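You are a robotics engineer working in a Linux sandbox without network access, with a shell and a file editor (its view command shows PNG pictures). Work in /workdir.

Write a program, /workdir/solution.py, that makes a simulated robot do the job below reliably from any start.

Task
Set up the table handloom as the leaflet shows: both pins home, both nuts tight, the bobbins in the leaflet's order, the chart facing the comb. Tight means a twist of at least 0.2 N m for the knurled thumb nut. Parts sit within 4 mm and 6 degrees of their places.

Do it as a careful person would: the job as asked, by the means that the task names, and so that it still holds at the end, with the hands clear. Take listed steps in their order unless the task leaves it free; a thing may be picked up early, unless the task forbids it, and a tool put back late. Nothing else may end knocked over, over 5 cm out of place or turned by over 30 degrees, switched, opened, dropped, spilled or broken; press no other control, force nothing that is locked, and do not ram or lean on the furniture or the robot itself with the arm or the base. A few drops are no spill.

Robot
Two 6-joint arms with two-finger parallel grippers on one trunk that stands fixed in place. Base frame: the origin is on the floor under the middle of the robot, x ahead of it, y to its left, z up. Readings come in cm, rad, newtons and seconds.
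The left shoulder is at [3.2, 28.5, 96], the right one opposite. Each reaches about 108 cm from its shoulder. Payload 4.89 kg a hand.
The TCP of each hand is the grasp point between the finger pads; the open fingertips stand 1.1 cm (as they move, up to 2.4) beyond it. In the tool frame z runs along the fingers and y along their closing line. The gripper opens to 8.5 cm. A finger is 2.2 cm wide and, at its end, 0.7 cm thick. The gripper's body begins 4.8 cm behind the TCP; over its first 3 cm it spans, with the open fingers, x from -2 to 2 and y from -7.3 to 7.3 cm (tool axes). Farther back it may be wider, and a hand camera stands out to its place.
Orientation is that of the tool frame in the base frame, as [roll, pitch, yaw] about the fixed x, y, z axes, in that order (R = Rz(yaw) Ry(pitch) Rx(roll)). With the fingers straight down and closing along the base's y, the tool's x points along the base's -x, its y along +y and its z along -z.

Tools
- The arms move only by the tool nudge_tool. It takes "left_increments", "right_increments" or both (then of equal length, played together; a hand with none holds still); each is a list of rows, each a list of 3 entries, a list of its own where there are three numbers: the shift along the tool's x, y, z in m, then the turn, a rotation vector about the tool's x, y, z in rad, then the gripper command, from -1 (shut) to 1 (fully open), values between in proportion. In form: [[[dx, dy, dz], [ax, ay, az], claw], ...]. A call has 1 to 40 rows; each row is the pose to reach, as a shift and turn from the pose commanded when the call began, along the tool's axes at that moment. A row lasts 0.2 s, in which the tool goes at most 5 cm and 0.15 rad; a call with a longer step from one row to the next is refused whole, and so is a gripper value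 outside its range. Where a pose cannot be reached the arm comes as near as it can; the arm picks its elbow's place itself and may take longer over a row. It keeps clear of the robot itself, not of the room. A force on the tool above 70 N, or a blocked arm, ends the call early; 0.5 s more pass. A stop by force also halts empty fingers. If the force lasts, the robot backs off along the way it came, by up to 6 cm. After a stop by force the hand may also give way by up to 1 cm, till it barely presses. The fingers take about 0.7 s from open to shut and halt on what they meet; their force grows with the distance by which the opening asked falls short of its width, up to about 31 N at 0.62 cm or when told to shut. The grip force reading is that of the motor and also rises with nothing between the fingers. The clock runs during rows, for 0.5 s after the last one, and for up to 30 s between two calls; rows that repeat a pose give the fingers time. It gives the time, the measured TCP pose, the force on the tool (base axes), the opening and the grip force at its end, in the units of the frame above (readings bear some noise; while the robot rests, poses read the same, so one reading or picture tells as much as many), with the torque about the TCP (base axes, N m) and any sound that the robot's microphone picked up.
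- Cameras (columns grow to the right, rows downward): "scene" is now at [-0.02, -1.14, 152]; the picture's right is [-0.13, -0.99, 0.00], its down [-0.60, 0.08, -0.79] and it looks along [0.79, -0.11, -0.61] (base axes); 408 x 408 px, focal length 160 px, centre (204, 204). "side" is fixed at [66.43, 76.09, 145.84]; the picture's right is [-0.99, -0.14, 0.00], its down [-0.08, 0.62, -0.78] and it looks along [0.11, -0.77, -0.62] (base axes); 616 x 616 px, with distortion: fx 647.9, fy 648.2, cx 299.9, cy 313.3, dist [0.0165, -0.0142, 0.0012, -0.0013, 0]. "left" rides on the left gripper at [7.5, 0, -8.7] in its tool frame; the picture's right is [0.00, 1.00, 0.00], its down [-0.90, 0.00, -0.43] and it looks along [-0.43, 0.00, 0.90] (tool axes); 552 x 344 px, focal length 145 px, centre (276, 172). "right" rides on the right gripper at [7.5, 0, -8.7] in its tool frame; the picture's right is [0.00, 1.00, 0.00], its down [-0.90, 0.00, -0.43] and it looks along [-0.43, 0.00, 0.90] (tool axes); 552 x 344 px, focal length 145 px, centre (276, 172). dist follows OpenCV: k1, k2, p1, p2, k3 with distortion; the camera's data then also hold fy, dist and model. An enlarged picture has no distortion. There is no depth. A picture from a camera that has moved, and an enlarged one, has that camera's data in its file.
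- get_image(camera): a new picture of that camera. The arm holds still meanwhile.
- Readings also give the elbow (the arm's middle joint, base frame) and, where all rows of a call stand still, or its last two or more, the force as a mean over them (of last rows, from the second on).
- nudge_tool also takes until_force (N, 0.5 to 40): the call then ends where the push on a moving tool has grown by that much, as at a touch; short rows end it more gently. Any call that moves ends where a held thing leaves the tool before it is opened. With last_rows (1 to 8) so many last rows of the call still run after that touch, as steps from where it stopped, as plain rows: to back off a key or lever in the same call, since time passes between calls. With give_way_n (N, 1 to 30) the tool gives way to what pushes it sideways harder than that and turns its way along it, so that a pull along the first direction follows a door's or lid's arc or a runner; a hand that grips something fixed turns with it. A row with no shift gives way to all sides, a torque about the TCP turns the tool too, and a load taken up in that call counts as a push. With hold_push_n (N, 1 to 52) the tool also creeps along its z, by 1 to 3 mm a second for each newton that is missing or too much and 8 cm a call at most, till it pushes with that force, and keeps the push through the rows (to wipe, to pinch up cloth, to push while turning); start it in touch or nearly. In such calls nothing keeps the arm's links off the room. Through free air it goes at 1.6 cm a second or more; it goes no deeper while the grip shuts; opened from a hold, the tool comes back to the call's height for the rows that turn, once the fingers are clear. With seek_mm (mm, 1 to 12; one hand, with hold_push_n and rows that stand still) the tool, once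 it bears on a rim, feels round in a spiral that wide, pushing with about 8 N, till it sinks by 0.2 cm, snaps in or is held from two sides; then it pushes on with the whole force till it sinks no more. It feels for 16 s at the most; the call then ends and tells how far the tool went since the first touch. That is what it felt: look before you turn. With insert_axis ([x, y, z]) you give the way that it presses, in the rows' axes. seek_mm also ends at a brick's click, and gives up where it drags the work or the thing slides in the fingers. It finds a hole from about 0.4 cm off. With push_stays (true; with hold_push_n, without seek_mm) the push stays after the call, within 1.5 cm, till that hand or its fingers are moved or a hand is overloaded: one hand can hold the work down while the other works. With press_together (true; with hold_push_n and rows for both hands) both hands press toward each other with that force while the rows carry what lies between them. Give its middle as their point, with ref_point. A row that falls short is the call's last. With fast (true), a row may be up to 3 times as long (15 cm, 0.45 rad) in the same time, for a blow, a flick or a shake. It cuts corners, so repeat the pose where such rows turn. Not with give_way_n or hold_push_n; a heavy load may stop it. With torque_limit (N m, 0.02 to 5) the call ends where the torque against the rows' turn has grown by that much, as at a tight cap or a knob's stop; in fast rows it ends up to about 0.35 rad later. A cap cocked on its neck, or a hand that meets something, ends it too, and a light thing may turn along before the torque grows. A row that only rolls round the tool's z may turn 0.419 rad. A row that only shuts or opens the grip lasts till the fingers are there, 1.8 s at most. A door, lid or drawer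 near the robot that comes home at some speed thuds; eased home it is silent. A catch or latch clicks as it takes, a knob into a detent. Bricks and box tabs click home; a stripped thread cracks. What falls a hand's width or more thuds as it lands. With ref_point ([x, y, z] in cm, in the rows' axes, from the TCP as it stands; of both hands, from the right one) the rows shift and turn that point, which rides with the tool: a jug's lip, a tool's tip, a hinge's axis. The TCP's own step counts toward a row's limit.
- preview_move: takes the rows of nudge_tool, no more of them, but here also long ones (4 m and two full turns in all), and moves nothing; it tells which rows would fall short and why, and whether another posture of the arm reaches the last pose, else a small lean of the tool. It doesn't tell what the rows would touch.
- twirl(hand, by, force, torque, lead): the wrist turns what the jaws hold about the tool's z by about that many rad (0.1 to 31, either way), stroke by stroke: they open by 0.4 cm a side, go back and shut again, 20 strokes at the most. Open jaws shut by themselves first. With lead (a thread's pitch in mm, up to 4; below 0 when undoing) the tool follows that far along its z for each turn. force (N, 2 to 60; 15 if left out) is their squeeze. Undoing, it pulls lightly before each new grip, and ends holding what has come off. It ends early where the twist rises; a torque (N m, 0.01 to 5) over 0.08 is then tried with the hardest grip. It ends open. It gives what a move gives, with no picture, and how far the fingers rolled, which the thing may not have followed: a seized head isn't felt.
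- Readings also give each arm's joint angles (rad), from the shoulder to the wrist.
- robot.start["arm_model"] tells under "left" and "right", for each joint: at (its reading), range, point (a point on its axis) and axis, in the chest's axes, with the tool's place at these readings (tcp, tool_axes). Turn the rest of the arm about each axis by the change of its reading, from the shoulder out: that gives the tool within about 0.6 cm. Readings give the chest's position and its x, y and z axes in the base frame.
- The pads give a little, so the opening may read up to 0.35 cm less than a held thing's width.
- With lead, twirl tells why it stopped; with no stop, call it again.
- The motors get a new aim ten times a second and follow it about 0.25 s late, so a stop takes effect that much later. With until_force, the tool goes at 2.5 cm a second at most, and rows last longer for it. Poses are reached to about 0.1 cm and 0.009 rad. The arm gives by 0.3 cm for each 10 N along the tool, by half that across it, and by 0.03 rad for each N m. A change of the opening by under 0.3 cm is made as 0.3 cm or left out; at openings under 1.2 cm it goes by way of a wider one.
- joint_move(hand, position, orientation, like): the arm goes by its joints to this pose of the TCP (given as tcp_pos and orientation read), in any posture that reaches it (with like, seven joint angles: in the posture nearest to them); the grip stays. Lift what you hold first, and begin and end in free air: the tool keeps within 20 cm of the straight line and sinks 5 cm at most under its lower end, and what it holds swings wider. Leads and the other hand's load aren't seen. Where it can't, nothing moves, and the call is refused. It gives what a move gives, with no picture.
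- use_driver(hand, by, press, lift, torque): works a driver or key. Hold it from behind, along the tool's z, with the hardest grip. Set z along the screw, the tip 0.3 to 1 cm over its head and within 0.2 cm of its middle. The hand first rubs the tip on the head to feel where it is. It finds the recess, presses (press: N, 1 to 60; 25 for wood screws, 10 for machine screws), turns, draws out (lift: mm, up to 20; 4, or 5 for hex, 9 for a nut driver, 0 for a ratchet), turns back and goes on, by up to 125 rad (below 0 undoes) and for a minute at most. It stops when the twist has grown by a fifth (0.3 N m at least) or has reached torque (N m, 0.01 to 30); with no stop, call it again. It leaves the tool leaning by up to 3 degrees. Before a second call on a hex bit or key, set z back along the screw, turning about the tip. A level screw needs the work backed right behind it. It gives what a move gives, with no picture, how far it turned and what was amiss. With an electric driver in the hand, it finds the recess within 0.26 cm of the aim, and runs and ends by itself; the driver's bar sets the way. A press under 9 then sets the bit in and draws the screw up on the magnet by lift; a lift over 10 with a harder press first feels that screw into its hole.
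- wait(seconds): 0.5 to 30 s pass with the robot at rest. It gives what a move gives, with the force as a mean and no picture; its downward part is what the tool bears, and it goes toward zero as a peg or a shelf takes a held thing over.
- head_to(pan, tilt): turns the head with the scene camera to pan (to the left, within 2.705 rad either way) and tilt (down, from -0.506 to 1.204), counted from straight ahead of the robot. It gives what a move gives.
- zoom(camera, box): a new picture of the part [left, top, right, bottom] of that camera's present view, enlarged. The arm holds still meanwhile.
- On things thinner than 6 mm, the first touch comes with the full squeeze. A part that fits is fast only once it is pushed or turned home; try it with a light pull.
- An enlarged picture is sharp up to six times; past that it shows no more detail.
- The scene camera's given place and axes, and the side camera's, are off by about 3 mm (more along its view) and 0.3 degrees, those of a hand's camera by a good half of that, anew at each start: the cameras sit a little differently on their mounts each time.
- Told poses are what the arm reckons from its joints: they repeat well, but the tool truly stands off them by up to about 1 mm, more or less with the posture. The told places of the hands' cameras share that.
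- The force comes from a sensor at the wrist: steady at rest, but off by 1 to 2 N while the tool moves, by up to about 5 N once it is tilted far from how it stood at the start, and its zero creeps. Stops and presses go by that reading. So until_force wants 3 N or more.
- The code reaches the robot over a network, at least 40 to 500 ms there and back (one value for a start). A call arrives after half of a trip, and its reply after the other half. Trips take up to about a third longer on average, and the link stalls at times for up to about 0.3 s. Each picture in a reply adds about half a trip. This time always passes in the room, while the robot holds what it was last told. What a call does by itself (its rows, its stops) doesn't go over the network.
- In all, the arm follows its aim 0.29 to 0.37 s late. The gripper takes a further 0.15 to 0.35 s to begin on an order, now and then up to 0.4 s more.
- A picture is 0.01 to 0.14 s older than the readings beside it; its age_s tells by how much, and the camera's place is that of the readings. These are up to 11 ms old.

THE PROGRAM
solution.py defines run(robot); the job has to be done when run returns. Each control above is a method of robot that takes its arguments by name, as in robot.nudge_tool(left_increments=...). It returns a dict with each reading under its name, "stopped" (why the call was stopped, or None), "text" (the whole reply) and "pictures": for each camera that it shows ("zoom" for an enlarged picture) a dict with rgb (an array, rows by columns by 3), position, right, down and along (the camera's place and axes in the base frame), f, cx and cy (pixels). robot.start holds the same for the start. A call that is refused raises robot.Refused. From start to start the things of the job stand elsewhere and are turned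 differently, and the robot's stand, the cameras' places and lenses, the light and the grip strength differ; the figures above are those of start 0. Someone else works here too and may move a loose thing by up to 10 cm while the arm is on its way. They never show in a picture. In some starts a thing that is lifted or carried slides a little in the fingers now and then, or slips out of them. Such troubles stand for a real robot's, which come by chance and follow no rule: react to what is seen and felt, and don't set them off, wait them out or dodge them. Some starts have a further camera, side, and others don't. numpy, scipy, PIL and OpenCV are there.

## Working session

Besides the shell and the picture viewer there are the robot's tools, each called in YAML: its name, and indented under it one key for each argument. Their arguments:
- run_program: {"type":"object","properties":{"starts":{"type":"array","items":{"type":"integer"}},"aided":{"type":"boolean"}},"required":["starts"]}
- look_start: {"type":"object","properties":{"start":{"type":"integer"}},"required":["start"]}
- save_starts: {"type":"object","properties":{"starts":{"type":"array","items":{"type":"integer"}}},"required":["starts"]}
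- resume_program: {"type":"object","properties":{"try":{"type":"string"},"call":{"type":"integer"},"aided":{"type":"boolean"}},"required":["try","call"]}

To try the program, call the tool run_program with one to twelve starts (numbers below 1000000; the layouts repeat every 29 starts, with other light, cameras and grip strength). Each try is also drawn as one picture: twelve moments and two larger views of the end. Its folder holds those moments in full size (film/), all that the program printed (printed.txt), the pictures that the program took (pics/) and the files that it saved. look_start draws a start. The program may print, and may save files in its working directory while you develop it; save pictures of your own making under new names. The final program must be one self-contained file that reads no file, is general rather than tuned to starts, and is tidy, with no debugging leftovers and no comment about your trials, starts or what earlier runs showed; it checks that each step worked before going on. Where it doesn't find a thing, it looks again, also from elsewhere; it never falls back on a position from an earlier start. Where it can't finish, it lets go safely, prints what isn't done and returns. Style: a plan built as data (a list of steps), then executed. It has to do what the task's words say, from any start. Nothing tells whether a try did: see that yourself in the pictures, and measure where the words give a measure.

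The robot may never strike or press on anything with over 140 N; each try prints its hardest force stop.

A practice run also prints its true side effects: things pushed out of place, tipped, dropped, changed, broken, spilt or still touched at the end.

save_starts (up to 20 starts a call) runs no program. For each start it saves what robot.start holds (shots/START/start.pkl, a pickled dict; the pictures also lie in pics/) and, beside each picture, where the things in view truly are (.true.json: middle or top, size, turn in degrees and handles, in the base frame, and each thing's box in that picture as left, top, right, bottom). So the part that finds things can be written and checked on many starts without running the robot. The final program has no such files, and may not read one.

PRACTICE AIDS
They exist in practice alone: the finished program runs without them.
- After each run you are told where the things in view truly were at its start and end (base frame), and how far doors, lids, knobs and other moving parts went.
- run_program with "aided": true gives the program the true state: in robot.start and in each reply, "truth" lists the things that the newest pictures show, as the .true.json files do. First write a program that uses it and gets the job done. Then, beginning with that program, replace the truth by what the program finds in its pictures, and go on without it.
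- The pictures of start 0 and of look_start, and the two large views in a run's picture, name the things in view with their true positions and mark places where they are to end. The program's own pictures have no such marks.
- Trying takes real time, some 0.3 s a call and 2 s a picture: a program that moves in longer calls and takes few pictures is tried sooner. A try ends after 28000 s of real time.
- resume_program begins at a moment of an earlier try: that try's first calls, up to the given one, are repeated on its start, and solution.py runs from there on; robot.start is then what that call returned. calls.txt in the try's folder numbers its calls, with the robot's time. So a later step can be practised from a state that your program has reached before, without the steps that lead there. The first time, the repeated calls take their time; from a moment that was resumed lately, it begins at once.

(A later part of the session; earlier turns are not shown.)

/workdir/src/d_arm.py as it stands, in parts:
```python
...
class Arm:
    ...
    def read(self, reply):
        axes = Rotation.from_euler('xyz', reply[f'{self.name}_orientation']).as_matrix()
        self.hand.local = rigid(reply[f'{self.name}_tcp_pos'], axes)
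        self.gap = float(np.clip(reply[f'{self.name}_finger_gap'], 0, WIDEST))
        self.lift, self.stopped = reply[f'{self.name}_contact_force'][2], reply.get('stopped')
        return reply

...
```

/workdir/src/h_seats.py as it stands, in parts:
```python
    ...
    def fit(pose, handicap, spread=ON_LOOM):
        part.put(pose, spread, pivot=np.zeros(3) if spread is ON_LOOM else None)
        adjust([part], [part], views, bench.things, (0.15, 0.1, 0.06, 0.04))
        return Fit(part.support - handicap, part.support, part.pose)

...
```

run_program:
  starts: [412,413,414,415,416,417,418,419,420,421]

```text
start 412: the program ran to its end; ended at 1443 s after 586 calls; force stops 0; side effects: none; picture: runs/032_start412/film.png
truly, at the start (base frame, cm): loom base middle [72.0, -6.4, 76.6], turned -95.0 degrees; locking pin middle [62.5, 29.9, 75.4], turned 0.0 degrees; loom upright middle [85.1, 19.0, 85.7], turned -90.0 degrees; locking pin middle [62.6, 16.4, 75.4], turned 0.0 degrees; loom upright middle [85.0, 32.0, 85.7], turned -90.0 degrees; warp beam middle [73.2, -52.7, 75.1], turned 169.0 degrees; warp beam middle [75.8, -37.5, 76.7], turned 0.0 degrees; head rail middle [75.8, -26.5, 77.4], turned 0.0 degrees; heddle rod middle [75.7, -46.0, 76.1], turned 0.0 degrees; red wool bobbin middle [68.9, 21.2, 76.4], turned -90.0 degrees; blue wool bobbin middle [68.9, 16.8, 76.4], turned -90.0 degrees; yellow wool bobbin middle [68.8, 30.0, 76.4], turned -90.0 degrees; cream wool bobbin middle [68.8, 34.4, 76.4], turned -90.0 degrees; green wool bobbin middle [69.0, 12.4, 76.4], turned -90.0 degrees; black wool bobbin middle [68.9, 25.6, 76.4], turned -90.0 degrees; carpet chart middle [76.6, 29.4, 79.6], turned -90.0 degrees
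truly, at the end (base frame, cm): loom base middle [72.1, -6.4, 76.6], turned -95.0 degrees; locking pin middle [70.2, -16.8, 77.3], turned -95.0 degrees; loom upright middle [73.0, 4.0, 86.9], turned -96.0 degrees; locking pin middle [72.1, 4.1, 77.3], turned -94.0 degrees; loom upright middle [71.2, -16.8, 86.9], turned -95.0 degrees; warp beam middle [70.0, -6.1, 92.9], turned -95.0 degrees; warp beam middle [70.0, -6.3, 82.5], turned 85.0 degrees; head rail middle [72.2, -6.4, 97.6], turned 85.0 degrees; heddle rod middle [74.2, -6.6, 87.9], turned 85.0 degrees; red wool bobbin middle [72.8, 1.1, 98.8], turned -19.0 degrees; blue wool bobbin middle [72.2, -4.9, 98.8], turned -65.0 degrees; yellow wool bobbin middle [72.1, -7.9, 98.8], turned 145.0 degrees; cream wool bobbin middle [72.6, -1.9, 98.8], turned -109.0 degrees; green wool bobbin middle [71.7, -10.9, 98.8], turned -118.0 degrees; black wool bobbin middle [71.5, -13.9, 98.8], turned -71.0 degrees; carpet chart middle [77.8, -6.9, 80.8], turned -95.0 degrees
! drops {'right pin': (1, 0.1), 'comb': (2, 0.1), 'bobbin 4': (1, 0.1)}
! drop pin [62.54 30.   75.61]
! drop comb [74.44 16.81 82.7 ]
[call 137-150 t221] put the comb in place: the comb slipped out of the fingers
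! lost comb 0.74/6.0 at [74.44 16.79 82.7 ]
! drop bobbin [68.86 30.07 76.69]
the loom is set up
end call 586 t1442.3 cpu106

start 413: the program ran to its end; ended at 676 s after 396 calls; force stops 0; side effects: none; picture: runs/032_start413/film.png
truly, at the start (base frame, cm): loom base middle [73.3, 3.6, 76.6], turned -88.0 degrees; locking pin middle [63.0, 40.0, 75.4], turned 0.0 degrees; loom upright middle [85.5, 29.0, 85.7], turned -90.0 degrees; locking pin middle [63.0, 26.5, 75.4], turned 0.0 degrees; loom upright middle [85.5, 42.0, 85.7], turned -90.0 degrees; warp beam middle [74.6, -23.1, 76.7], turned 4.0 degrees; warp beam middle [74.8, -28.1, 76.7], turned 3.0 degrees; head rail middle [77.6, -15.0, 76.3], turned 33.0 degrees; heddle rod middle [73.4, -46.1, 75.4], turned -126.0 degrees; red wool bobbin middle [69.3, 31.3, 76.4], turned -90.0 degrees; blue wool bobbin middle [69.3, 26.9, 76.4], turned -90.0 degrees; yellow wool bobbin middle [69.3, 40.1, 76.4], turned -90.0 degrees; cream wool bobbin middle [69.3, 44.5, 76.4], turned -90.0 degrees; green wool bobbin middle [69.3, 22.5, 76.4], turned -90.0 degrees; black wool bobbin middle [69.3, 35.7, 76.4], turned -90.0 degrees; carpet chart middle [77.0, 39.5, 79.6], turned -90.0 degrees
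truly, at the end (base frame, cm): loom base middle [73.0, 3.8, 76.6], turned -90.0 degrees; locking pin middle [72.1, -6.7, 77.3], turned -90.0 degrees; loom upright middle [72.9, 14.2, 86.9], turned -90.0 degrees; locking pin middle [71.9, 14.2, 77.3], turned -90.0 degrees; loom upright middle [73.1, -6.8, 86.9], turned -90.0 degrees; warp beam middle [74.6, -23.1, 76.7], turned 4.0 degrees; warp beam middle [74.8, -28.1, 76.7], turned 3.0 degrees; head rail middle [77.6, -15.0, 76.3], turned 33.0 degrees; heddle rod middle [73.4, -46.1, 75.4], turned -126.0 degrees; red wool bobbin middle [69.3, 31.2, 76.4], turned -90.0 degrees; blue wool bobbin middle [69.3, 26.8, 76.4], turned -90.0 degrees; yellow wool bobbin middle [69.2, 40.0, 76.4], turned -90.0 degrees; cream wool bobbin middle [69.2, 44.4, 76.4], turned -90.0 degrees; green wool bobbin middle [69.3, 22.4, 76.4], turned -90.0 degrees; black wool bobbin middle [69.2, 35.6, 76.4], turned -90.0 degrees; carpet chart middle [77.0, 39.6, 80.2], turned -90.0 degrees
! drops {'chart': (2, 0.1), 'right nut': (1, 0.15), 'comb': (1, 0.13)}
! drop comb [77.   25.92 79.05]
! drop chart [77.01 39.28 84.41]
[call 172-186 t298] put the chart in place: the chart slipped out of the fingers
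! lost chart 0.61/5.8 at [77.01 39.29 84.41]
[call 202-233 t370] put the chart in place: the chart does not go in
[call 249-266 t421] put the chart in place: the chart does not go in
[call 282-301 t491] put the chart in place: the chart does not go in
[call 317-336 t561] put the chart in place: the chart does not go in
[call 352-371 t631] put the chart in place: the chart does not go in
not done: put the chart in place; put the lower be
end call 396 t676.0 cpu106

start 414: the program ran to its end; ended at 1657 s after 602 calls; force stops 0; side effects: none; picture: runs/032_start414/film.png
truly, at the start (base frame, cm): loom base middle [79.0, 7.8, 76.6], turned -85.0 degrees; locking pin middle [65.2, 44.5, 75.4], turned 0.0 degrees; loom upright middle [87.7, 33.3, 85.7], turned -90.0 degrees; locking pin middle [65.1, 31.0, 75.4], turned 0.0 degrees; loom upright middle [87.7, 46.3, 85.7], turned -90.0 degrees; warp beam middle [74.7, -20.6, 76.7], turned -8.0 degrees; warp beam middle [74.0, -25.6, 76.7], turned -8.0 degrees; head rail middle [80.0, -13.3, 77.4], turned -5.0 degrees; heddle rod middle [68.2, -41.9, 75.5], turned -145.0 degrees; red wool bobbin middle [71.5, 35.7, 76.4], turned -90.0 degrees; blue wool bobbin middle [71.4, 31.3, 76.4], turned -90.0 degrees; yellow wool bobbin middle [71.5, 44.5, 76.4], turned -90.0 degrees; cream wool bobbin middle [71.6, 48.9, 76.4], turned -90.0 degrees; green wool bobbin middle [71.4, 26.9, 76.4], turned -90.0 degrees; black wool bobbin middle [71.5, 40.1, 76.4], turned -90.0 degrees; carpet chart middle [79.2, 43.9, 79.6], turned -90.0 degrees
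truly, at the end (base frame, cm): loom base middle [79.2, 7.8, 76.6], turned -85.0 degrees; locking pin middle [79.0, -2.7, 77.3], turned -86.0 degrees; loom upright middle [78.3, 18.2, 86.9], turned -86.0 degrees; locking pin middle [77.4, 18.2, 77.3], turned -85.0 degrees; loom upright middle [80.0, -2.6, 86.9], turned -86.0 degrees; warp beam middle [77.1, 7.6, 82.5], turned -86.0 degrees; warp beam middle [77.1, 7.7, 92.9], turned -86.0 degrees; head rail middle [79.2, 7.8, 97.6], turned 95.0 degrees; heddle rod middle [81.3, 7.9, 87.9], turned 94.0 degrees; red wool bobbin middle [78.6, 15.4, 98.8], turned -161.0 degrees; blue wool bobbin middle [79.1, 9.3, 98.8], turned 33.0 degrees; yellow wool bobbin middle [79.4, 6.3, 98.8], turned 34.0 degrees; cream wool bobbin middle [78.8, 12.2, 98.8], turned -101.0 degrees; green wool bobbin middle [79.6, 3.4, 98.8], turned -92.0 degrees; black wool bobbin middle [79.9, 0.4, 98.8], turned -109.0 degrees; carpet chart middle [84.8, 8.2, 80.8], turned -85.0 degrees
! drops {'head rail': (2, 0.38), 'bobbin 6': (1, 0.23), 'comb': (1, 0.09)}
! drop comb [79.2  30.28 78.95]
! drop head rail [ 79.96  -7.16 102.03]
[call 261-274 t516] put the head rail in place: the head rail slipped out of the fingers
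! lost head rail 0.66/7.6 at [ 79.96  -7.17 102.04]
! drop bobbin [71.51 39.92 77.06]
the loom is set up
end call 602 t1655.1 cpu109

start 415: the program ran to its end; ended at 1979 s after 836 calls; force stops 0; side effects: none; picture: runs/032_start415/film.png
truly, at the start (base frame, cm): loom base middle [83.3, -8.2, 76.6], turned -85.0 degrees; locking pin middle [71.5, 29.6, 75.4], turned -1.0 degrees; loom upright middle [93.8, 18.3, 85.7], turned -91.0 degrees; locking pin middle [71.3, 16.1, 75.4], turned -1.0 degrees; loom upright middle [94.0, 31.3, 85.7], turned -91.0 degrees; warp beam middle [87.2, -35.1, 76.7], turned -1.0 degrees; warp beam middle [87.1, -40.1, 76.7], turned -1.0 degrees; head rail middle [87.3, -29.1, 77.4], turned -1.0 degrees; heddle rod middle [92.1, -54.1, 75.5], turned -20.0 degrees; red wool bobbin middle [77.6, 20.8, 76.4], turned -91.0 degrees; blue wool bobbin middle [77.6, 16.4, 76.4], turned -91.0 degrees; yellow wool bobbin middle [77.8, 29.6, 76.4], turned -91.0 degrees; cream wool bobbin middle [77.8, 34.0, 76.4], turned -91.0 degrees; green wool bobbin middle [77.5, 12.0, 76.4], turned -91.0 degrees; black wool bobbin middle [77.7, 25.2, 76.4], turned -91.0 degrees; carpet chart middle [85.5, 28.9, 79.6], turned -91.0 degrees
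truly, at the end (base frame, cm): loom base middle [82.2, -7.5, 76.6], turned -83.0 degrees; locking pin middle [82.5, -18.1, 77.3], turned -83.0 degrees; loom upright middle [80.9, 2.9, 86.9], turned -83.0 degrees; locking pin middle [80.0, 2.7, 77.3], turned -83.0 degrees; loom upright middle [83.5, -18.0, 86.9], turned -84.0 degrees; warp beam middle [80.2, -7.8, 82.5], turned -83.0 degrees; warp beam middle [80.2, -7.6, 92.9], turned -83.0 degrees; head rail middle [82.2, -7.6, 97.6], turned -82.0 degrees; heddle rod middle [84.3, -7.3, 87.9], turned -83.0 degrees; red wool bobbin middle [81.3, -0.1, 98.8], turned -158.0 degrees; blue wool bobbin middle [82.1, -6.0, 98.8], turned -179.0 degrees; yellow wool bobbin middle [82.5, -9.0, 98.8], turned -180.0 degrees; cream wool bobbin middle [81.7, -3.1, 98.8], turned -159.0 degrees; green wool bobbin middle [82.9, -12.0, 98.8], turned -165.0 degrees; black wool bobbin middle [83.2, -15.0, 98.8], turned -122.0 degrees; carpet chart middle [94.2, -6.3, 75.1], turned 96.0 degrees
! drops {'upper beam': (1, 0.89), 'chart': (2, 0.26), 'comb': (2, 0.09)}
! drop comb [82.61 16.43 82.88]
[call 140-153 t262] put the comb in place: the comb slipped out of the fingers
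! lost comb 0.69/5.2 at [82.61 16.43 82.91]
! drop chart [86.43 13.74 90.59]
[call 191-205 t344] put the chart in place: the chart slipped out of the fingers
! lost chart 0.76/5.7 at [86.44 13.74 90.59]
[call 221-228 t402] put the chart in place: the fingers met something on the way to the nut
! lost nut 0.58/7.6 at [90.62 11.81 75.71]
! lost chart 0.57/7.7 at [94.08 13.81 74.79]
[call 272-279 t480] put the chart in place: the fingers met something on the way to the chart
! lost chart 0.61/7.7 at [92.58 14.37 76.69]
[call 323-332 t559] put the chart in place: the fingers missed the chart
! lost chart 0.66/7.7 at [92.32 14.26 76.89]
! drop beam [ 87.28 -40.07  79.39]
[call 469-478 t849] put the upper beam in place: the beam slipped out of the fingers
! lost beam 0.73/2.0 at [ 87.28 -40.07  79.38]
[call 685-694 t1724] put the bobbin 6 in place: the fingers missed the bobbin
! lost bobbin 0.14/7.8 at [77.55 25.14 76.43]
the loom is set up
end call 836 t1977.2 cpu247

start 416: the program ran to its end; ended at 1661 s after 672 calls; force stops 0; side effects: none; picture: runs/032_start416/film.png
truly, at the start (base frame, cm): loom base middle [78.0, -11.1, 76.6], turned -92.0 degrees; locking pin middle [64.0, 24.5, 75.4], turned 1.0 degrees; loom upright middle [86.7, 13.9, 85.7], turned -89.0 degrees; locking pin middle [64.2, 11.0, 75.4], turned 1.0 degrees; loom upright middle [86.5, 26.9, 85.7], turned -89.0 degrees; warp beam middle [72.5, -37.2, 76.7], turned 0.0 degrees; warp beam middle [72.4, -42.2, 76.7], turned 0.0 degrees; head rail middle [72.5, -31.2, 77.4], turned 0.0 degrees; heddle rod middle [72.4, -50.7, 76.1], turned 0.0 degrees; red wool bobbin middle [70.4, 15.9, 76.4], turned -89.0 degrees; blue wool bobbin middle [70.5, 11.5, 76.4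], turned -89.0 degrees; yellow wool bobbin middle [70.3, 24.7, 76.4], turned -89.0 degrees; cream wool bobbin middle [70.2, 29.1, 76.4], turned -89.0 degrees; green wool bobbin middle [70.6, 7.1, 76.4], turned -89.0 degrees; black wool bobbin middle [70.4, 20.3, 76.4], turned -89.0 degrees; carpet chart middle [78.0, 24.3, 79.6], turned -89.0 degrees
truly, at the end (base frame, cm): loom base middle [78.3, -11.1, 76.6], turned -93.0 degrees; locking pin middle [76.8, -21.5, 77.3], turned -93.0 degrees; loom upright middle [78.7, -0.6, 86.9], turned -93.0 degrees; locking pin middle [77.8, -0.6, 77.3], turned -93.0 degrees; loom upright middle [77.8, -21.6, 86.9], turned -93.0 degrees; warp beam middle [76.1, -11.0, 82.5], turned 88.0 degrees; warp beam middle [76.2, -10.9, 92.9], turned 88.0 degrees; head rail middle [78.3, -11.1, 97.6], turned 88.0 degrees; heddle rod middle [76.2, -11.0, 87.9], turned 88.0 degrees; red wool bobbin middle [78.7, -3.6, 98.8], turned -99.0 degrees; blue wool bobbin middle [78.3, -9.5, 98.8], turned -155.0 degrees; yellow wool bobbin middle [78.3, -12.6, 98.8], turned 148.0 degrees; cream wool bobbin middle [78.5, -6.6, 98.8], turned -160.0 degrees; green wool bobbin middle [78.2, -15.5, 98.8], turned -173.0 degrees; black wool bobbin middle [78.0, -18.5, 98.8], turned -70.0 degrees; carpet chart middle [83.9, -11.3, 80.8], turned -93.0 degrees
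! drops {'bobbin 2': (2, 0.24), 'left pin': (2, 0.86), 'front rod': (2, 0.12)}
! drop pin [70.06 -0.13 79.06]
[call 65-75 t135] put the left pin in place: the pin slipped out of the fingers
! lost pin 0.50/1.7 at [70.06 -0.11 79.05]
! drop rod [ 72.64 -50.56  80.8 ]
[call 221-232 t390] put the front rod in place: the rod slipped out of the fingers
! lost rod 0.74/2.5 at [ 72.65 -50.57  80.81]
[call 537-545 t1444] put the bobbin 3 in place: the fingers missed the bobbin
! lost bobbin 0.20/7.4 at [70.25 12.04 76.39]
! drop bobbin [74.16 13.37 93.34]
[call 582-595 t1521] put the bobbin 2 in place: the bobbin slipped out of the fingers
! lost bobbin 0.74/6.6 at [74.14 13.41 93.29]
the loom is set up
end call 672 t1660.1 cpu135

start 417: the program ran to its end; ended at 1522 s after 643 calls; force stops 0; side effects: none; picture: runs/032_start417/film.png
truly, at the start (base frame, cm): loom base middle [76.1, -1.3, 76.6], turned -99.0 degrees; locking pin middle [63.0, 35.0, 75.4], turned 0.0 degrees; loom upright middle [85.5, 24.0, 85.7], turned -90.0 degrees; locking pin middle [63.0, 21.5, 75.4], turned 0.0 degrees; loom upright middle [85.5, 37.0, 85.7], turned -90.0 degrees; warp beam middle [72.7, -28.5, 76.7], turned 3.0 degrees; warp beam middle [77.9, -51.6, 75.1], turned -9.0 degrees; head rail middle [73.2, -21.0, 77.4], turned 172.0 degrees; heddle rod middle [73.4, -42.0, 76.1], turned 3.0 degrees; red wool bobbin middle [69.3, 26.3, 76.4], turned -90.0 degrees; blue wool bobbin middle [69.3, 21.9, 76.4], turned -90.0 degrees; yellow wool bobbin middle [69.3, 35.1, 76.4], turned -90.0 degrees; cream wool bobbin middle [69.3, 39.5, 76.4], turned -90.0 degrees; green wool bobbin middle [69.3, 17.5, 76.4], turned -90.0 degrees; black wool bobbin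 middle [69.3, 30.7, 76.4], turned -90.0 degrees; carpet chart middle [77.0, 34.5, 79.6], turned -90.0 degrees
truly, at the end (base frame, cm): loom base middle [76.4, -1.3, 76.6], turned -99.0 degrees; locking pin middle [73.7, -11.5, 77.3], turned -100.0 degrees; loom upright middle [78.1, 9.0, 86.9], turned -100.0 degrees; locking pin middle [77.2, 9.2, 77.3], turned -99.0 degrees; loom upright middle [74.7, -11.6, 86.9], turned -100.0 degrees; warp beam middle [74.2, -1.0, 82.5], turned 81.0 degrees; warp beam middle [74.3, -1.0, 92.9], turned 81.0 degrees; head rail middle [76.4, -1.3, 97.6], turned 81.0 degrees; heddle rod middle [78.4, -1.7, 87.9], turned 81.0 degrees; red wool bobbin middle [77.6, 6.1, 98.8], turned -3.0 degrees; blue wool bobbin middle [76.7, 0.2, 98.8], turned -166.0 degrees; yellow wool bobbin middle [76.2, -2.8, 98.8], turned 168.0 degrees; cream wool bobbin middle [77.1, 3.2, 98.8], turned -115.0 degrees; green wool bobbin middle [75.7, -5.7, 98.8], turned -77.0 degrees; black wool bobbin middle [75.2, -8.7, 98.8], turned -76.0 degrees; carpet chart middle [82.0, -2.2, 80.8], turned -99.0 degrees
! drops {'upper beam': (1, 0.16), 'back rod': (1, 0.14), 'bobbin 3': (2, 0.43)}
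! drop rod [ 73.45 -41.99  76.43]
! drop beam [ 77.95 -51.76  75.46]
! drop bobbin [ 66.66   8.4  104.41]
[call 501-514 t1328] put the bobbin 3 in place: the bobbin slipped out of the fingers
! lost bobbin 0.76/7.5 at [ 66.67   8.41 104.4 ]
[call 591-595 t1469] inspect the loom: the comb has tipped in its slot
the loom is set up
end call 643 t1520.9 cpu132

start 418: the program ran to its end; ended at 1928 s after 662 calls; force stops 0; side effects: none; picture: runs/032_start418/film.png
truly, at the start (base frame, cm): loom base middle [80.3, -6.5, 76.6], turned -90.0 degrees; locking pin middle [68.0, 30.0, 75.4], turned 0.0 degrees; loom upright middle [90.5, 19.0, 85.7], turned -90.0 degrees; locking pin middle [68.0, 16.5, 75.4], turned 0.0 degrees; loom upright middle [90.5, 32.0, 85.7], turned -90.0 degrees; warp beam middle [79.3, -34.0, 76.7], turned -1.0 degrees; warp beam middle [79.2, -39.0, 76.7], turned -1.0 degrees; head rail middle [79.5, -28.0, 77.4], turned -1.0 degrees; heddle rod middle [80.5, -56.3, 74.9], turned -2.0 degrees; red wool bobbin middle [74.3, 21.3, 76.4], turned -90.0 degrees; blue wool bobbin middle [74.3, 16.9, 76.4], turned -90.0 degrees; yellow wool bobbin middle [74.3, 30.1, 76.4], turned -90.0 degrees; cream wool bobbin middle [74.3, 34.5, 76.4], turned -90.0 degrees; green wool bobbin middle [74.3, 12.5, 76.4], turned -90.0 degrees; black wool bobbin middle [74.3, 25.7, 76.4], turned -90.0 degrees; carpet chart middle [82.0, 29.5, 79.6], turned -90.0 degrees
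truly, at the end (base frame, cm): loom base middle [80.5, -6.5, 76.6], turned -91.0 degrees; locking pin middle [79.7, 4.0, 77.3], turned -91.0 degrees; loom upright middle [80.6, 3.9, 86.9], turned -92.0 degrees; locking pin middle [79.3, -17.0, 77.3], turned -91.0 degrees; loom upright middle [80.3, -17.0, 86.9], turned -91.0 degrees; warp beam middle [78.5, -6.5, 82.5], turned 89.0 degrees; warp beam middle [78.4, -6.4, 92.9], turned 89.0 degrees; head rail middle [80.6, -6.5, 97.6], turned -91.0 degrees; heddle rod middle [82.6, -6.5, 87.9], turned 89.0 degrees; red wool bobbin middle [80.7, 1.0, 98.8], turned -165.0 degrees; blue wool bobbin middle [80.6, -5.0, 98.8], turned 152.0 degrees; yellow wool bobbin middle [80.6, -8.0, 98.8], turned 172.0 degrees; cream wool bobbin middle [80.6, -2.0, 98.8], turned -166.0 degrees; green wool bobbin middle [80.5, -11.0, 98.8], turned 151.0 degrees; black wool bobbin middle [80.4, -14.0, 98.8], turned 156.0 degrees; carpet chart middle [86.1, -6.6, 80.8], turned -91.0 degrees
! drops {'lower beam': (2, 0.18), 'right pin': (2, 0.14), 'chart': (2, 0.29)}
[call 65-73 t159] put the left pin in place: the fingers missed the pin
! lost pin 0.15/6.0 at [68.09 16.16 75.42]
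! drop pin [68.42 15.85 79.58]
[call 121-132 t274] put the right pin in place: the pin slipped out of the fingers
! lost pin 0.77/1.9 at [68.42 15.85 79.57]
! drop chart [81.99 29.55 92.2 ]
[call 201-215 t432] put the chart in place: the chart slipped out of the fingers
! lost chart 0.77/5.6 at [81.99 29.54 92.3 ]
! drop beam [ 73.26 -34.82  81.62]
[call 260-272 t554] put the lower beam in place: the beam slipped out of the fingers
! lost beam 0.77/1.7 at [ 73.27 -34.81  81.61]
the loom is set up
end call 662 t1924.9 cpu120

start 419: the program ran to its end; ended at 1590 s after 660 calls; force stops 0; side effects: none; picture: runs/032_start419/film.png
truly, at the start (base frame, cm): loom base middle [72.0, -7.0, 76.6], turned -80.0 degrees; locking pin middle [63.0, 30.0, 75.4], turned 0.0 degrees; loom upright middle [85.5, 19.0, 85.7], turned -90.0 degrees; locking pin middle [63.0, 16.5, 75.4], turned 0.0 degrees; loom upright middle [85.5, 32.0, 85.7], turned -90.0 degrees; warp beam middle [75.6, -55.8, 75.1], turned -9.0 degrees; warp beam middle [74.5, -39.0, 76.7], turned 0.0 degrees; head rail middle [74.5, -28.0, 77.4], turned 0.0 degrees; heddle rod middle [74.5, -47.5, 76.1], turned 0.0 degrees; red wool bobbin middle [69.3, 21.3, 76.4], turned -90.0 degrees; blue wool bobbin middle [69.3, 16.9, 76.4], turned -90.0 degrees; yellow wool bobbin middle [69.3, 30.1, 76.4], turned -90.0 degrees; cream wool bobbin middle [69.3, 34.5, 76.4], turned -90.0 degrees; green wool bobbin middle [69.3, 12.5, 76.4], turned -90.0 degrees; black wool bobbin middle [69.3, 25.7, 76.4], turned -90.0 degrees; carpet chart middle [77.0, 29.5, 79.6], turned -90.0 degrees
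truly, at the end (base frame, cm): loom base middle [72.1, -7.0, 76.6], turned -80.0 degrees; locking pin middle [73.0, -17.5, 77.3], turned -80.0 degrees; loom upright middle [70.3, 3.3, 86.9], turned -81.0 degrees; locking pin middle [69.4, 3.1, 77.3], turned -80.0 degrees; loom upright middle [74.0, -17.3, 86.9], turned -81.0 degrees; warp beam middle [70.1, -7.4, 92.9], turned -80.0 degrees; warp beam middle [70.0, -7.3, 82.5], turned -80.0 degrees; head rail middle [72.2, -7.0, 97.6], turned -80.0 degrees; heddle rod middle [74.1, -6.7, 87.9], turned -80.0 degrees; red wool bobbin middle [70.9, 0.4, 98.8], turned -170.0 degrees; blue wool bobbin middle [71.9, -5.5, 98.8], turned -48.0 degrees; yellow wool bobbin middle [72.4, -8.4, 98.8], turned 145.0 degrees; cream wool bobbin middle [71.4, -2.5, 98.8], turned -94.0 degrees; green wool bobbin middle [72.9, -11.4, 98.8], turned -102.0 degrees; black wool bobbin middle [73.5, -14.3, 98.8], turned 151.0 degrees; carpet chart middle [77.8, -6.0, 80.8], turned -80.0 degrees
! drops {'upper beam': (1, 0.19), 'chart': (2, 0.1), 'front rod': (2, 0.37)}
! drop chart [77.09 22.42 85.41]
[call 149-163 t260] put the chart in place: the chart slipped out of the fingers
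! lost chart 0.81/5.7 at [77.09 22.42 85.43]
[call 179-183 t288] put the chart in place: the chart is not where it was
! lost chart 0.72/5.7 at [77.14 21.74 80.32]
! drop rod [ 61.59 -21.42  91.31]
[call 241-252 t409] put the front rod in place: the rod slipped out of the fingers
! lost rod 0.82/2.5 at [ 61.59 -21.43  91.32]
! drop beam [ 75.47 -55.83  75.38]
the loom is set up
end call 660 t1588.8 cpu123

start 420: the program ran to its end; ended at 1541 s after 674 calls; force stops 0; side effects: none; picture: runs/032_start420/film.png
truly, at the start (base frame, cm): loom base middle [76.8, 2.9, 76.6], turned -90.0 degrees; locking pin middle [66.0, 39.5, 75.4], turned -1.0 degrees; loom upright middle [88.3, 28.1, 85.7], turned -91.0 degrees; locking pin middle [65.8, 26.0, 75.4], turned -1.0 degrees; loom upright middle [88.6, 41.1, 85.7], turned -91.0 degrees; warp beam middle [78.8, -23.8, 76.7], turned 1.0 degrees; warp beam middle [78.9, -28.8, 76.7], turned 1.0 degrees; head rail middle [78.6, -17.8, 77.4], turned 1.0 degrees; heddle rod middle [79.3, -46.9, 74.9], turned 17.0 degrees; red wool bobbin middle [72.2, 30.7, 76.4], turned -91.0 degrees; blue wool bobbin middle [72.1, 26.3, 76.4], turned -91.0 degrees; yellow wool bobbin middle [72.3, 39.5, 76.4], turned -91.0 degrees; cream wool bobbin middle [72.4, 43.9, 76.4], turned -91.0 degrees; green wool bobbin middle [72.0, 21.9, 76.4], turned -91.0 degrees; black wool bobbin middle [72.2, 35.1, 76.4], turned -91.0 degrees; carpet chart middle [80.0, 38.8, 79.6], turned -91.0 degrees
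truly, at the end (base frame, cm): loom base middle [77.0, 2.9, 76.6], turned -91.0 degrees; locking pin middle [75.9, -7.6, 77.3], turned -90.0 degrees; loom upright middle [77.1, 13.3, 86.9], turned -91.0 degrees; locking pin middle [76.1, 13.3, 77.3], turned -90.0 degrees; loom upright middle [76.9, -7.6, 86.9], turned -91.0 degrees; warp beam middle [74.9, 2.8, 82.5], turned 89.0 degrees; warp beam middle [74.9, 2.9, 92.9], turned 89.0 degrees; head rail middle [77.1, 2.9, 97.6], turned 90.0 degrees; heddle rod middle [79.1, 2.9, 87.9], turned 89.0 degrees; red wool bobbin middle [77.1, 10.3, 98.8], turned -17.0 degrees; blue wool bobbin middle [77.0, 4.3, 98.8], turned 28.0 degrees; yellow wool bobbin middle [77.0, 1.4, 98.8], turned -61.0 degrees; cream wool bobbin middle [77.1, 7.3, 98.8], turned -106.0 degrees; green wool bobbin middle [77.0, -1.6, 98.8], turned -113.0 degrees; black wool bobbin middle [77.0, -4.6, 98.8], turned -70.0 degrees; carpet chart middle [82.7, 2.8, 80.8], turned -90.0 degrees
! drops {'head rail': (2, 0.24), 'bobbin 5': (2, 0.22), 'comb': (2, 0.59)}
! drop comb [68.77 23.36 86.28]
[call 128-141 t205] put the comb in place: the comb slipped out of the fingers
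! lost comb 0.66/6.2 at [68.77 23.37 86.28]
[call 274-282 t434] put the upper beam in place: the beam slipped out of the fingers
! lost beam 0.76/2.0 at [ 78.74 -28.97  92.11]
! drop head rail [ 78.68 -17.82  92.81]
[call 317-330 t502] put the head rail in place: the head rail slipped out of the fingers
! lost head rail 0.74/8.1 at [ 78.68 -17.82  92.83]
! drop bobbin [72.19 21.79 86.58]
[call 540-553 t1351] put the bobbin 5 in place: the bobbin slipped out of the fingers
! lost bobbin 0.78/6.9 at [72.19 21.8  86.6 ]
the loom is set up
end call 674 t1540.8 cpu124

start 421: the program ran to its end; ended at 1041 s after 526 calls; force stops 0; side effects: none; picture: runs/032_start421/film.png
truly, at the start (base frame, cm): loom base middle [83.0, -3.6, 76.6], turned -93.0 degrees; locking pin middle [64.8, 34.1, 75.4], turned 2.0 degrees; loom upright middle [87.6, 23.9, 85.7], turned -88.0 degrees; locking pin middle [65.2, 20.6, 75.4], turned 2.0 degrees; loom upright middle [87.2, 36.9, 85.7], turned -88.0 degrees; warp beam middle [74.5, -29.0, 76.7], turned 0.0 degrees; warp beam middle [74.5, -34.0, 76.7], turned 0.0 degrees; head rail middle [78.8, -22.2, 77.4], turned 5.0 degrees; heddle rod middle [74.0, -50.2, 74.9], turned -170.0 degrees; red wool bobbin middle [71.3, 25.6, 76.4], turned -88.0 degrees; blue wool bobbin middle [71.5, 21.2, 76.4], turned -88.0 degrees; yellow wool bobbin middle [71.1, 34.4, 76.4], turned -88.0 degrees; cream wool bobbin middle [70.9, 38.8, 76.4], turned -88.0 degrees; green wool bobbin middle [71.6, 16.8, 76.4], turned -88.0 degrees; black wool bobbin middle [71.2, 30.0, 76.4], turned -88.0 degrees; carpet chart middle [78.8, 34.1, 79.6], turned -88.0 degrees
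truly, at the end (base frame, cm): loom base middle [82.8, -3.3, 76.6], turned -91.0 degrees; locking pin middle [81.6, -13.8, 77.3], turned -92.0 degrees; loom upright middle [83.0, 7.2, 86.9], turned -92.0 degrees; locking pin middle [82.1, 7.2, 77.3], turned -91.0 degrees; loom upright middle [82.5, -13.8, 86.9], turned -91.0 degrees; warp beam middle [80.6, -3.3, 82.5], turned 89.0 degrees; warp beam middle [80.6, -3.4, 92.9], turned 88.0 degrees; head rail middle [82.8, -3.4, 97.6], turned 89.0 degrees; heddle rod middle [84.8, -3.5, 87.9], turned -91.0 degrees; red wool bobbin middle [71.3, 25.6, 76.4], turned -88.0 degrees; blue wool bobbin middle [71.5, 21.2, 76.4], turned -88.0 degrees; yellow wool bobbin middle [71.1, 34.4, 76.4], turned -88.0 degrees; cream wool bobbin middle [70.9, 38.8, 76.4], turned -88.0 degrees; green wool bobbin middle [71.6, 16.8, 76.4], turned -88.0 degrees; black wool bobbin middle [71.2, 30.0, 76.4], turned -88.0 degrees; carpet chart middle [88.5, -3.5, 80.8], turned -92.0 degrees
! drops {'right nut': (2, 0.17), 'comb': (1, 0.05), 'upper beam': (2, 0.12)}
! drop comb [79.18 20.56 78.94]
! drop beam [ 74.61 -34.08  83.62]
[call 249-259 t444] put the upper beam in place: the beam slipped out of the fingers
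! lost beam 0.76/1.9 at [ 74.61 -34.08  83.63]
! drop nut [80.24 20.07 81.93]
[call 386-396 t904] put the right nut in place: the nut slipped out of the fingers
! lost nut 0.83/2.6 at [80.25 20.09 81.94]
[call 414-418 t932] put the right nut in place: the nut lies the other way up
[call 436-440 t951] put the right nut in place: the nut lies the other way up
[call 458-462 t978] put the right nut in place: the nut lies the other way up
[call 480-484 t998] put the right nut in place: the nut lies the other way up
[call 502-506 t1026] put the right nut in place: the nut lies the other way up
not done: put the right nut in place; tighten the 
end call 526 t1041.1 cpu108
```

```bash
cd /workdir; dev/L 032_start413 "! drop chart" 44 170 | grep -v "> find_in\|> line_up\|> close_in\|  pic" | sed 's/stopped in row.*/STOP/'
```

```text
! drop chart [77.01 39.28 84.41]
put the chart in place: the chart slipped out of the fingers
== find the parts and read the leaflet call 186 t298.5 cpu69
! lost chart 0.61/5.8 at [77.01 39.29 84.41]
== put the chart in place call 202 t306.2 cpu71
  fit31 chart 0.53/1.2 d[-0.14 -0.12 -0.51][-2.2  2.2  3.6]
  t327.6 left -> [76.82 39.24 83.52][-179.8    0.4   92.9] err[ 0.03  0.02 -0.07] F[-0.7, 0.6, 0.1] gap1.82 
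  find_in_hand chart None support 0.64 moved [-0.03  0.08 -0.11] 0.7deg [0.64 0.64 0.57 0.53 0.49 0.5  0.46]
  weight chart 0.7
  fit33 base 0.61/5.8 d[ 0.01  0.03 -0.03][ 0.2 -0.   0.2]; chart 0.68/5.3 d[0.04 0.12 0.03][-0.1 -0.  -0.2]
  find_in_hand chart None support 0.75 moved [0.01 0.01 0.61] 0.1deg [0.64 0.75 0.62 0.57 0.49 0.49 0.48]
  fit34 base 0.62/5.8 d[-0.02  0.04  0.02][-0.  0.  0.]; chart 0.78/5.3 d[ 0.    0.05 -0.02][-0.1 -0.1  0. ]
  find_in_hand chart None support 0.79 moved [-0. -0.  0.] 0.0deg [0.79 0.79 0.79 0.56 0.55 0.53 0.52]
  t348.5 left -> [79.11  3.52 83.87][-179.9    0.5   92.2] err[ 0.04 -0.03  0.8 ] F[-0.7, 0.2, 1.5] gap0.4 STOP
  fit35 base 0.62/5.8 d[-0.  0.  0.][0. 0. 0.]; chart 0.78/5.4 d[-0.02  0.01  0.02][ 0.1 -0.   0.2]
  find_in_hand chart None support 0.78 moved [-0. -0.  0.] 0.0deg [0.78 0.78]
  t357.8 left -> [79.13  3.52 83.86][-179.9    0.6   92.1] err[-0.   -0.02  0.79] F[-1.1, 0.0, 1.1] gap0.4 STOP
  fit36 base 0.62/5.9 d[0. 0. 0.][ 0. -0. -0.]; chart 0.78/5.3 d[ 0.02  0.01 -0.01][ 0.1  0.  -0.1]
  find_in_hand chart None support 0.78 moved [-0. -0.  0.] 0.0deg [0.78 0.79]
  t367.1 left -> [79.11  3.51 83.87][-179.9    0.6   92.1] err[0.04 0.02 0.77] F[-1.3, 0.1, 1.2] gap0.4 STOP
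put the chart in place: the chart does not go in
== find the parts and read the leaflet call 233 t369.5 cpu77
== put the chart in place call 249 t378.9 cpu78
  fit37 base 0.62/5.8 d[ 0.01  0.07 -0.04][ 0.2 -0.   0.1]; chart 0.78/5.3 d[-0.01  0.    0.02][-0.  -0.1  0.1]
  find_in_hand chart None support 0.78 moved [ 0. -0. -0.] 0.0deg [0.78 0.78 0.79 0.56 0.57 0.53 0.51]
  t399.6 left -> [79.13  3.51 83.84][-179.8    0.6   92. ] err[ 0.03 -0.01  0.79] F[-0.9, 0.7, 0.9] gap0.4 STOP
  fit38 base 0.63/5.9 d[ 0.   -0.    0.01][ 0. -0.  0.]; chart 0.78/5.3 d[-0.01 -0.01 -0.01][0.1 0.  0. ]
  find_in_hand chart None support 0.78 moved [-0. -0.  0.] 0.0deg [0.78 0.79]
  t408.9 left -> [79.14  3.52 83.86][-179.9    0.7   92. ] err[ 0.04 -0.02  0.78] F[-0.9, 0.5, 0.5] gap0.4 STOP
```

```bash
cd /workdir && dev/L 032_start421 "! drop nut" 26 170 | grep -v "> find_in\|> line_up\|> close_in\|  pic\|weight" | sed 's/stopped in row.*/STOP/'; python3 - <<'EOF'
import cv2,numpy as np,re
L=open('/workdir/runs/032_start421/log.txt').read(); L=L[L.index('! drop nut'):]
ks=[int(k) for k in re.findall(r'  fit(\d+) nut',L)][:3]
ims=[cv2.imread(f'/workdir/runs/032_start421/fit{k:03d}.jpg') for k in ks]; cv2.imwrite('/workdir/v/a.jpg',np.hstack(ims))
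EOF
```

```text
! drop nut [80.24 20.07 81.93]
put the right nut in place: the nut slipped out of the fingers
== find the parts and read the leaflet call 396 t903.9 cpu66
! lost nut 0.83/2.6 at [80.25 20.09 81.94]
== put the right nut in place call 414 t909.6 cpu69
  fit56 nut 0.62/2.7 d[ 0.25 -0.05 -0.18][0. 0. 0.]
put the right nut in place: the nut lies the other way up
== find the parts and read the leaflet call 418 t931.8 cpu77
== put the right nut in place call 436 t937.6 cpu79
  fit57 nut 0.77/2.5 d[-0.01 -0.05 -0.17][0.  0.1 0. ]
put the right nut in place: the nut lies the other way up
== find the parts and read the leaflet call 440 t951.4 cpu81
== put the right nut in place call 458 t957.4 cpu82
  fit58 nut 0.67/2.7 d[ 0.22  0.04 -0.15][0.1 0.  0. ]
put the right nut in place: the nut lies the other way up
== find the parts and read the leaflet call 462 t977.8 cpu91
== put the right nut in place call 480 t983.7 cpu92
  fit59 nut 0.86/2.6 d[-0.03 -0.02 -0.  ][0.  0.1 0. ]
```

View /workdir/v/a.jpg

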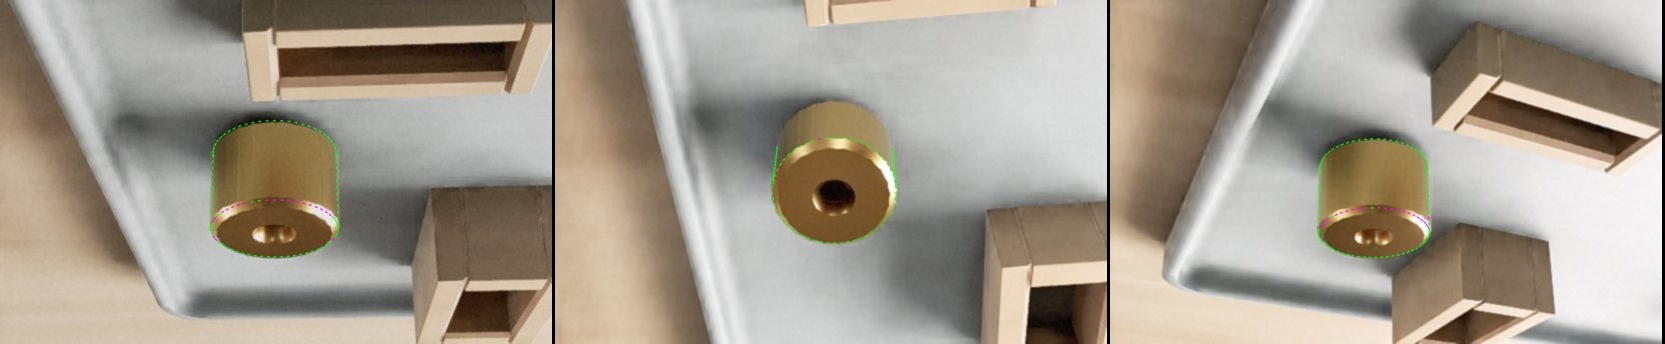

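```bash
cd /workdir && wc -l src/*.py && ls dev bak && ls runs | tail -15
```

```text
   206 src/a_geometry.py
   246 src/b_parts.py
   317 src/c_vision.py
   145 src/d_arm.py
   222 src/e_bench.py
   276 src/f_survey.py
   281 src/g_handling.py
   249 src/h_seats.py
   122 src/i_plan.py
  2064 total
bak:
src_0135
src_031
src_0340
src_0745
src_0900
src_1030
src_2312

dev:
L
base.py
build.py
collect1.py
collect2.py
d2.py
d3.py
d4.py
d5.py
d6.py
debug.py
drop.py
dry.py
exp1.py
exp2.py
exp3.py
fake.py
full.py
geo.py
h1.py
h2.py
l5.pkl
lib.py
mont.py
n1.py
n2.py
n3.py
n4.py
probe2.py
probe_lib.py
r1.py
r5.pkl
s1.py
s2.py
s3.py
s4.py
s5.py
s6.py
s7.py
s8.py
s9.py
st.py
stub0.py
sub.py
summ.py
summ.txt
sv.py
t1.py
t2.py
t3.py
t4.py
t5.py
t6.py
t7.py
t8.py
t9.py
upto.py
v.py
x.py
031_start407
031_start408
031_start409
031_start410
031_start411
032_start412
032_start413
032_start414
032_start415
032_start416
032_start417
032_start418
032_start419
032_start420
032_start421
```

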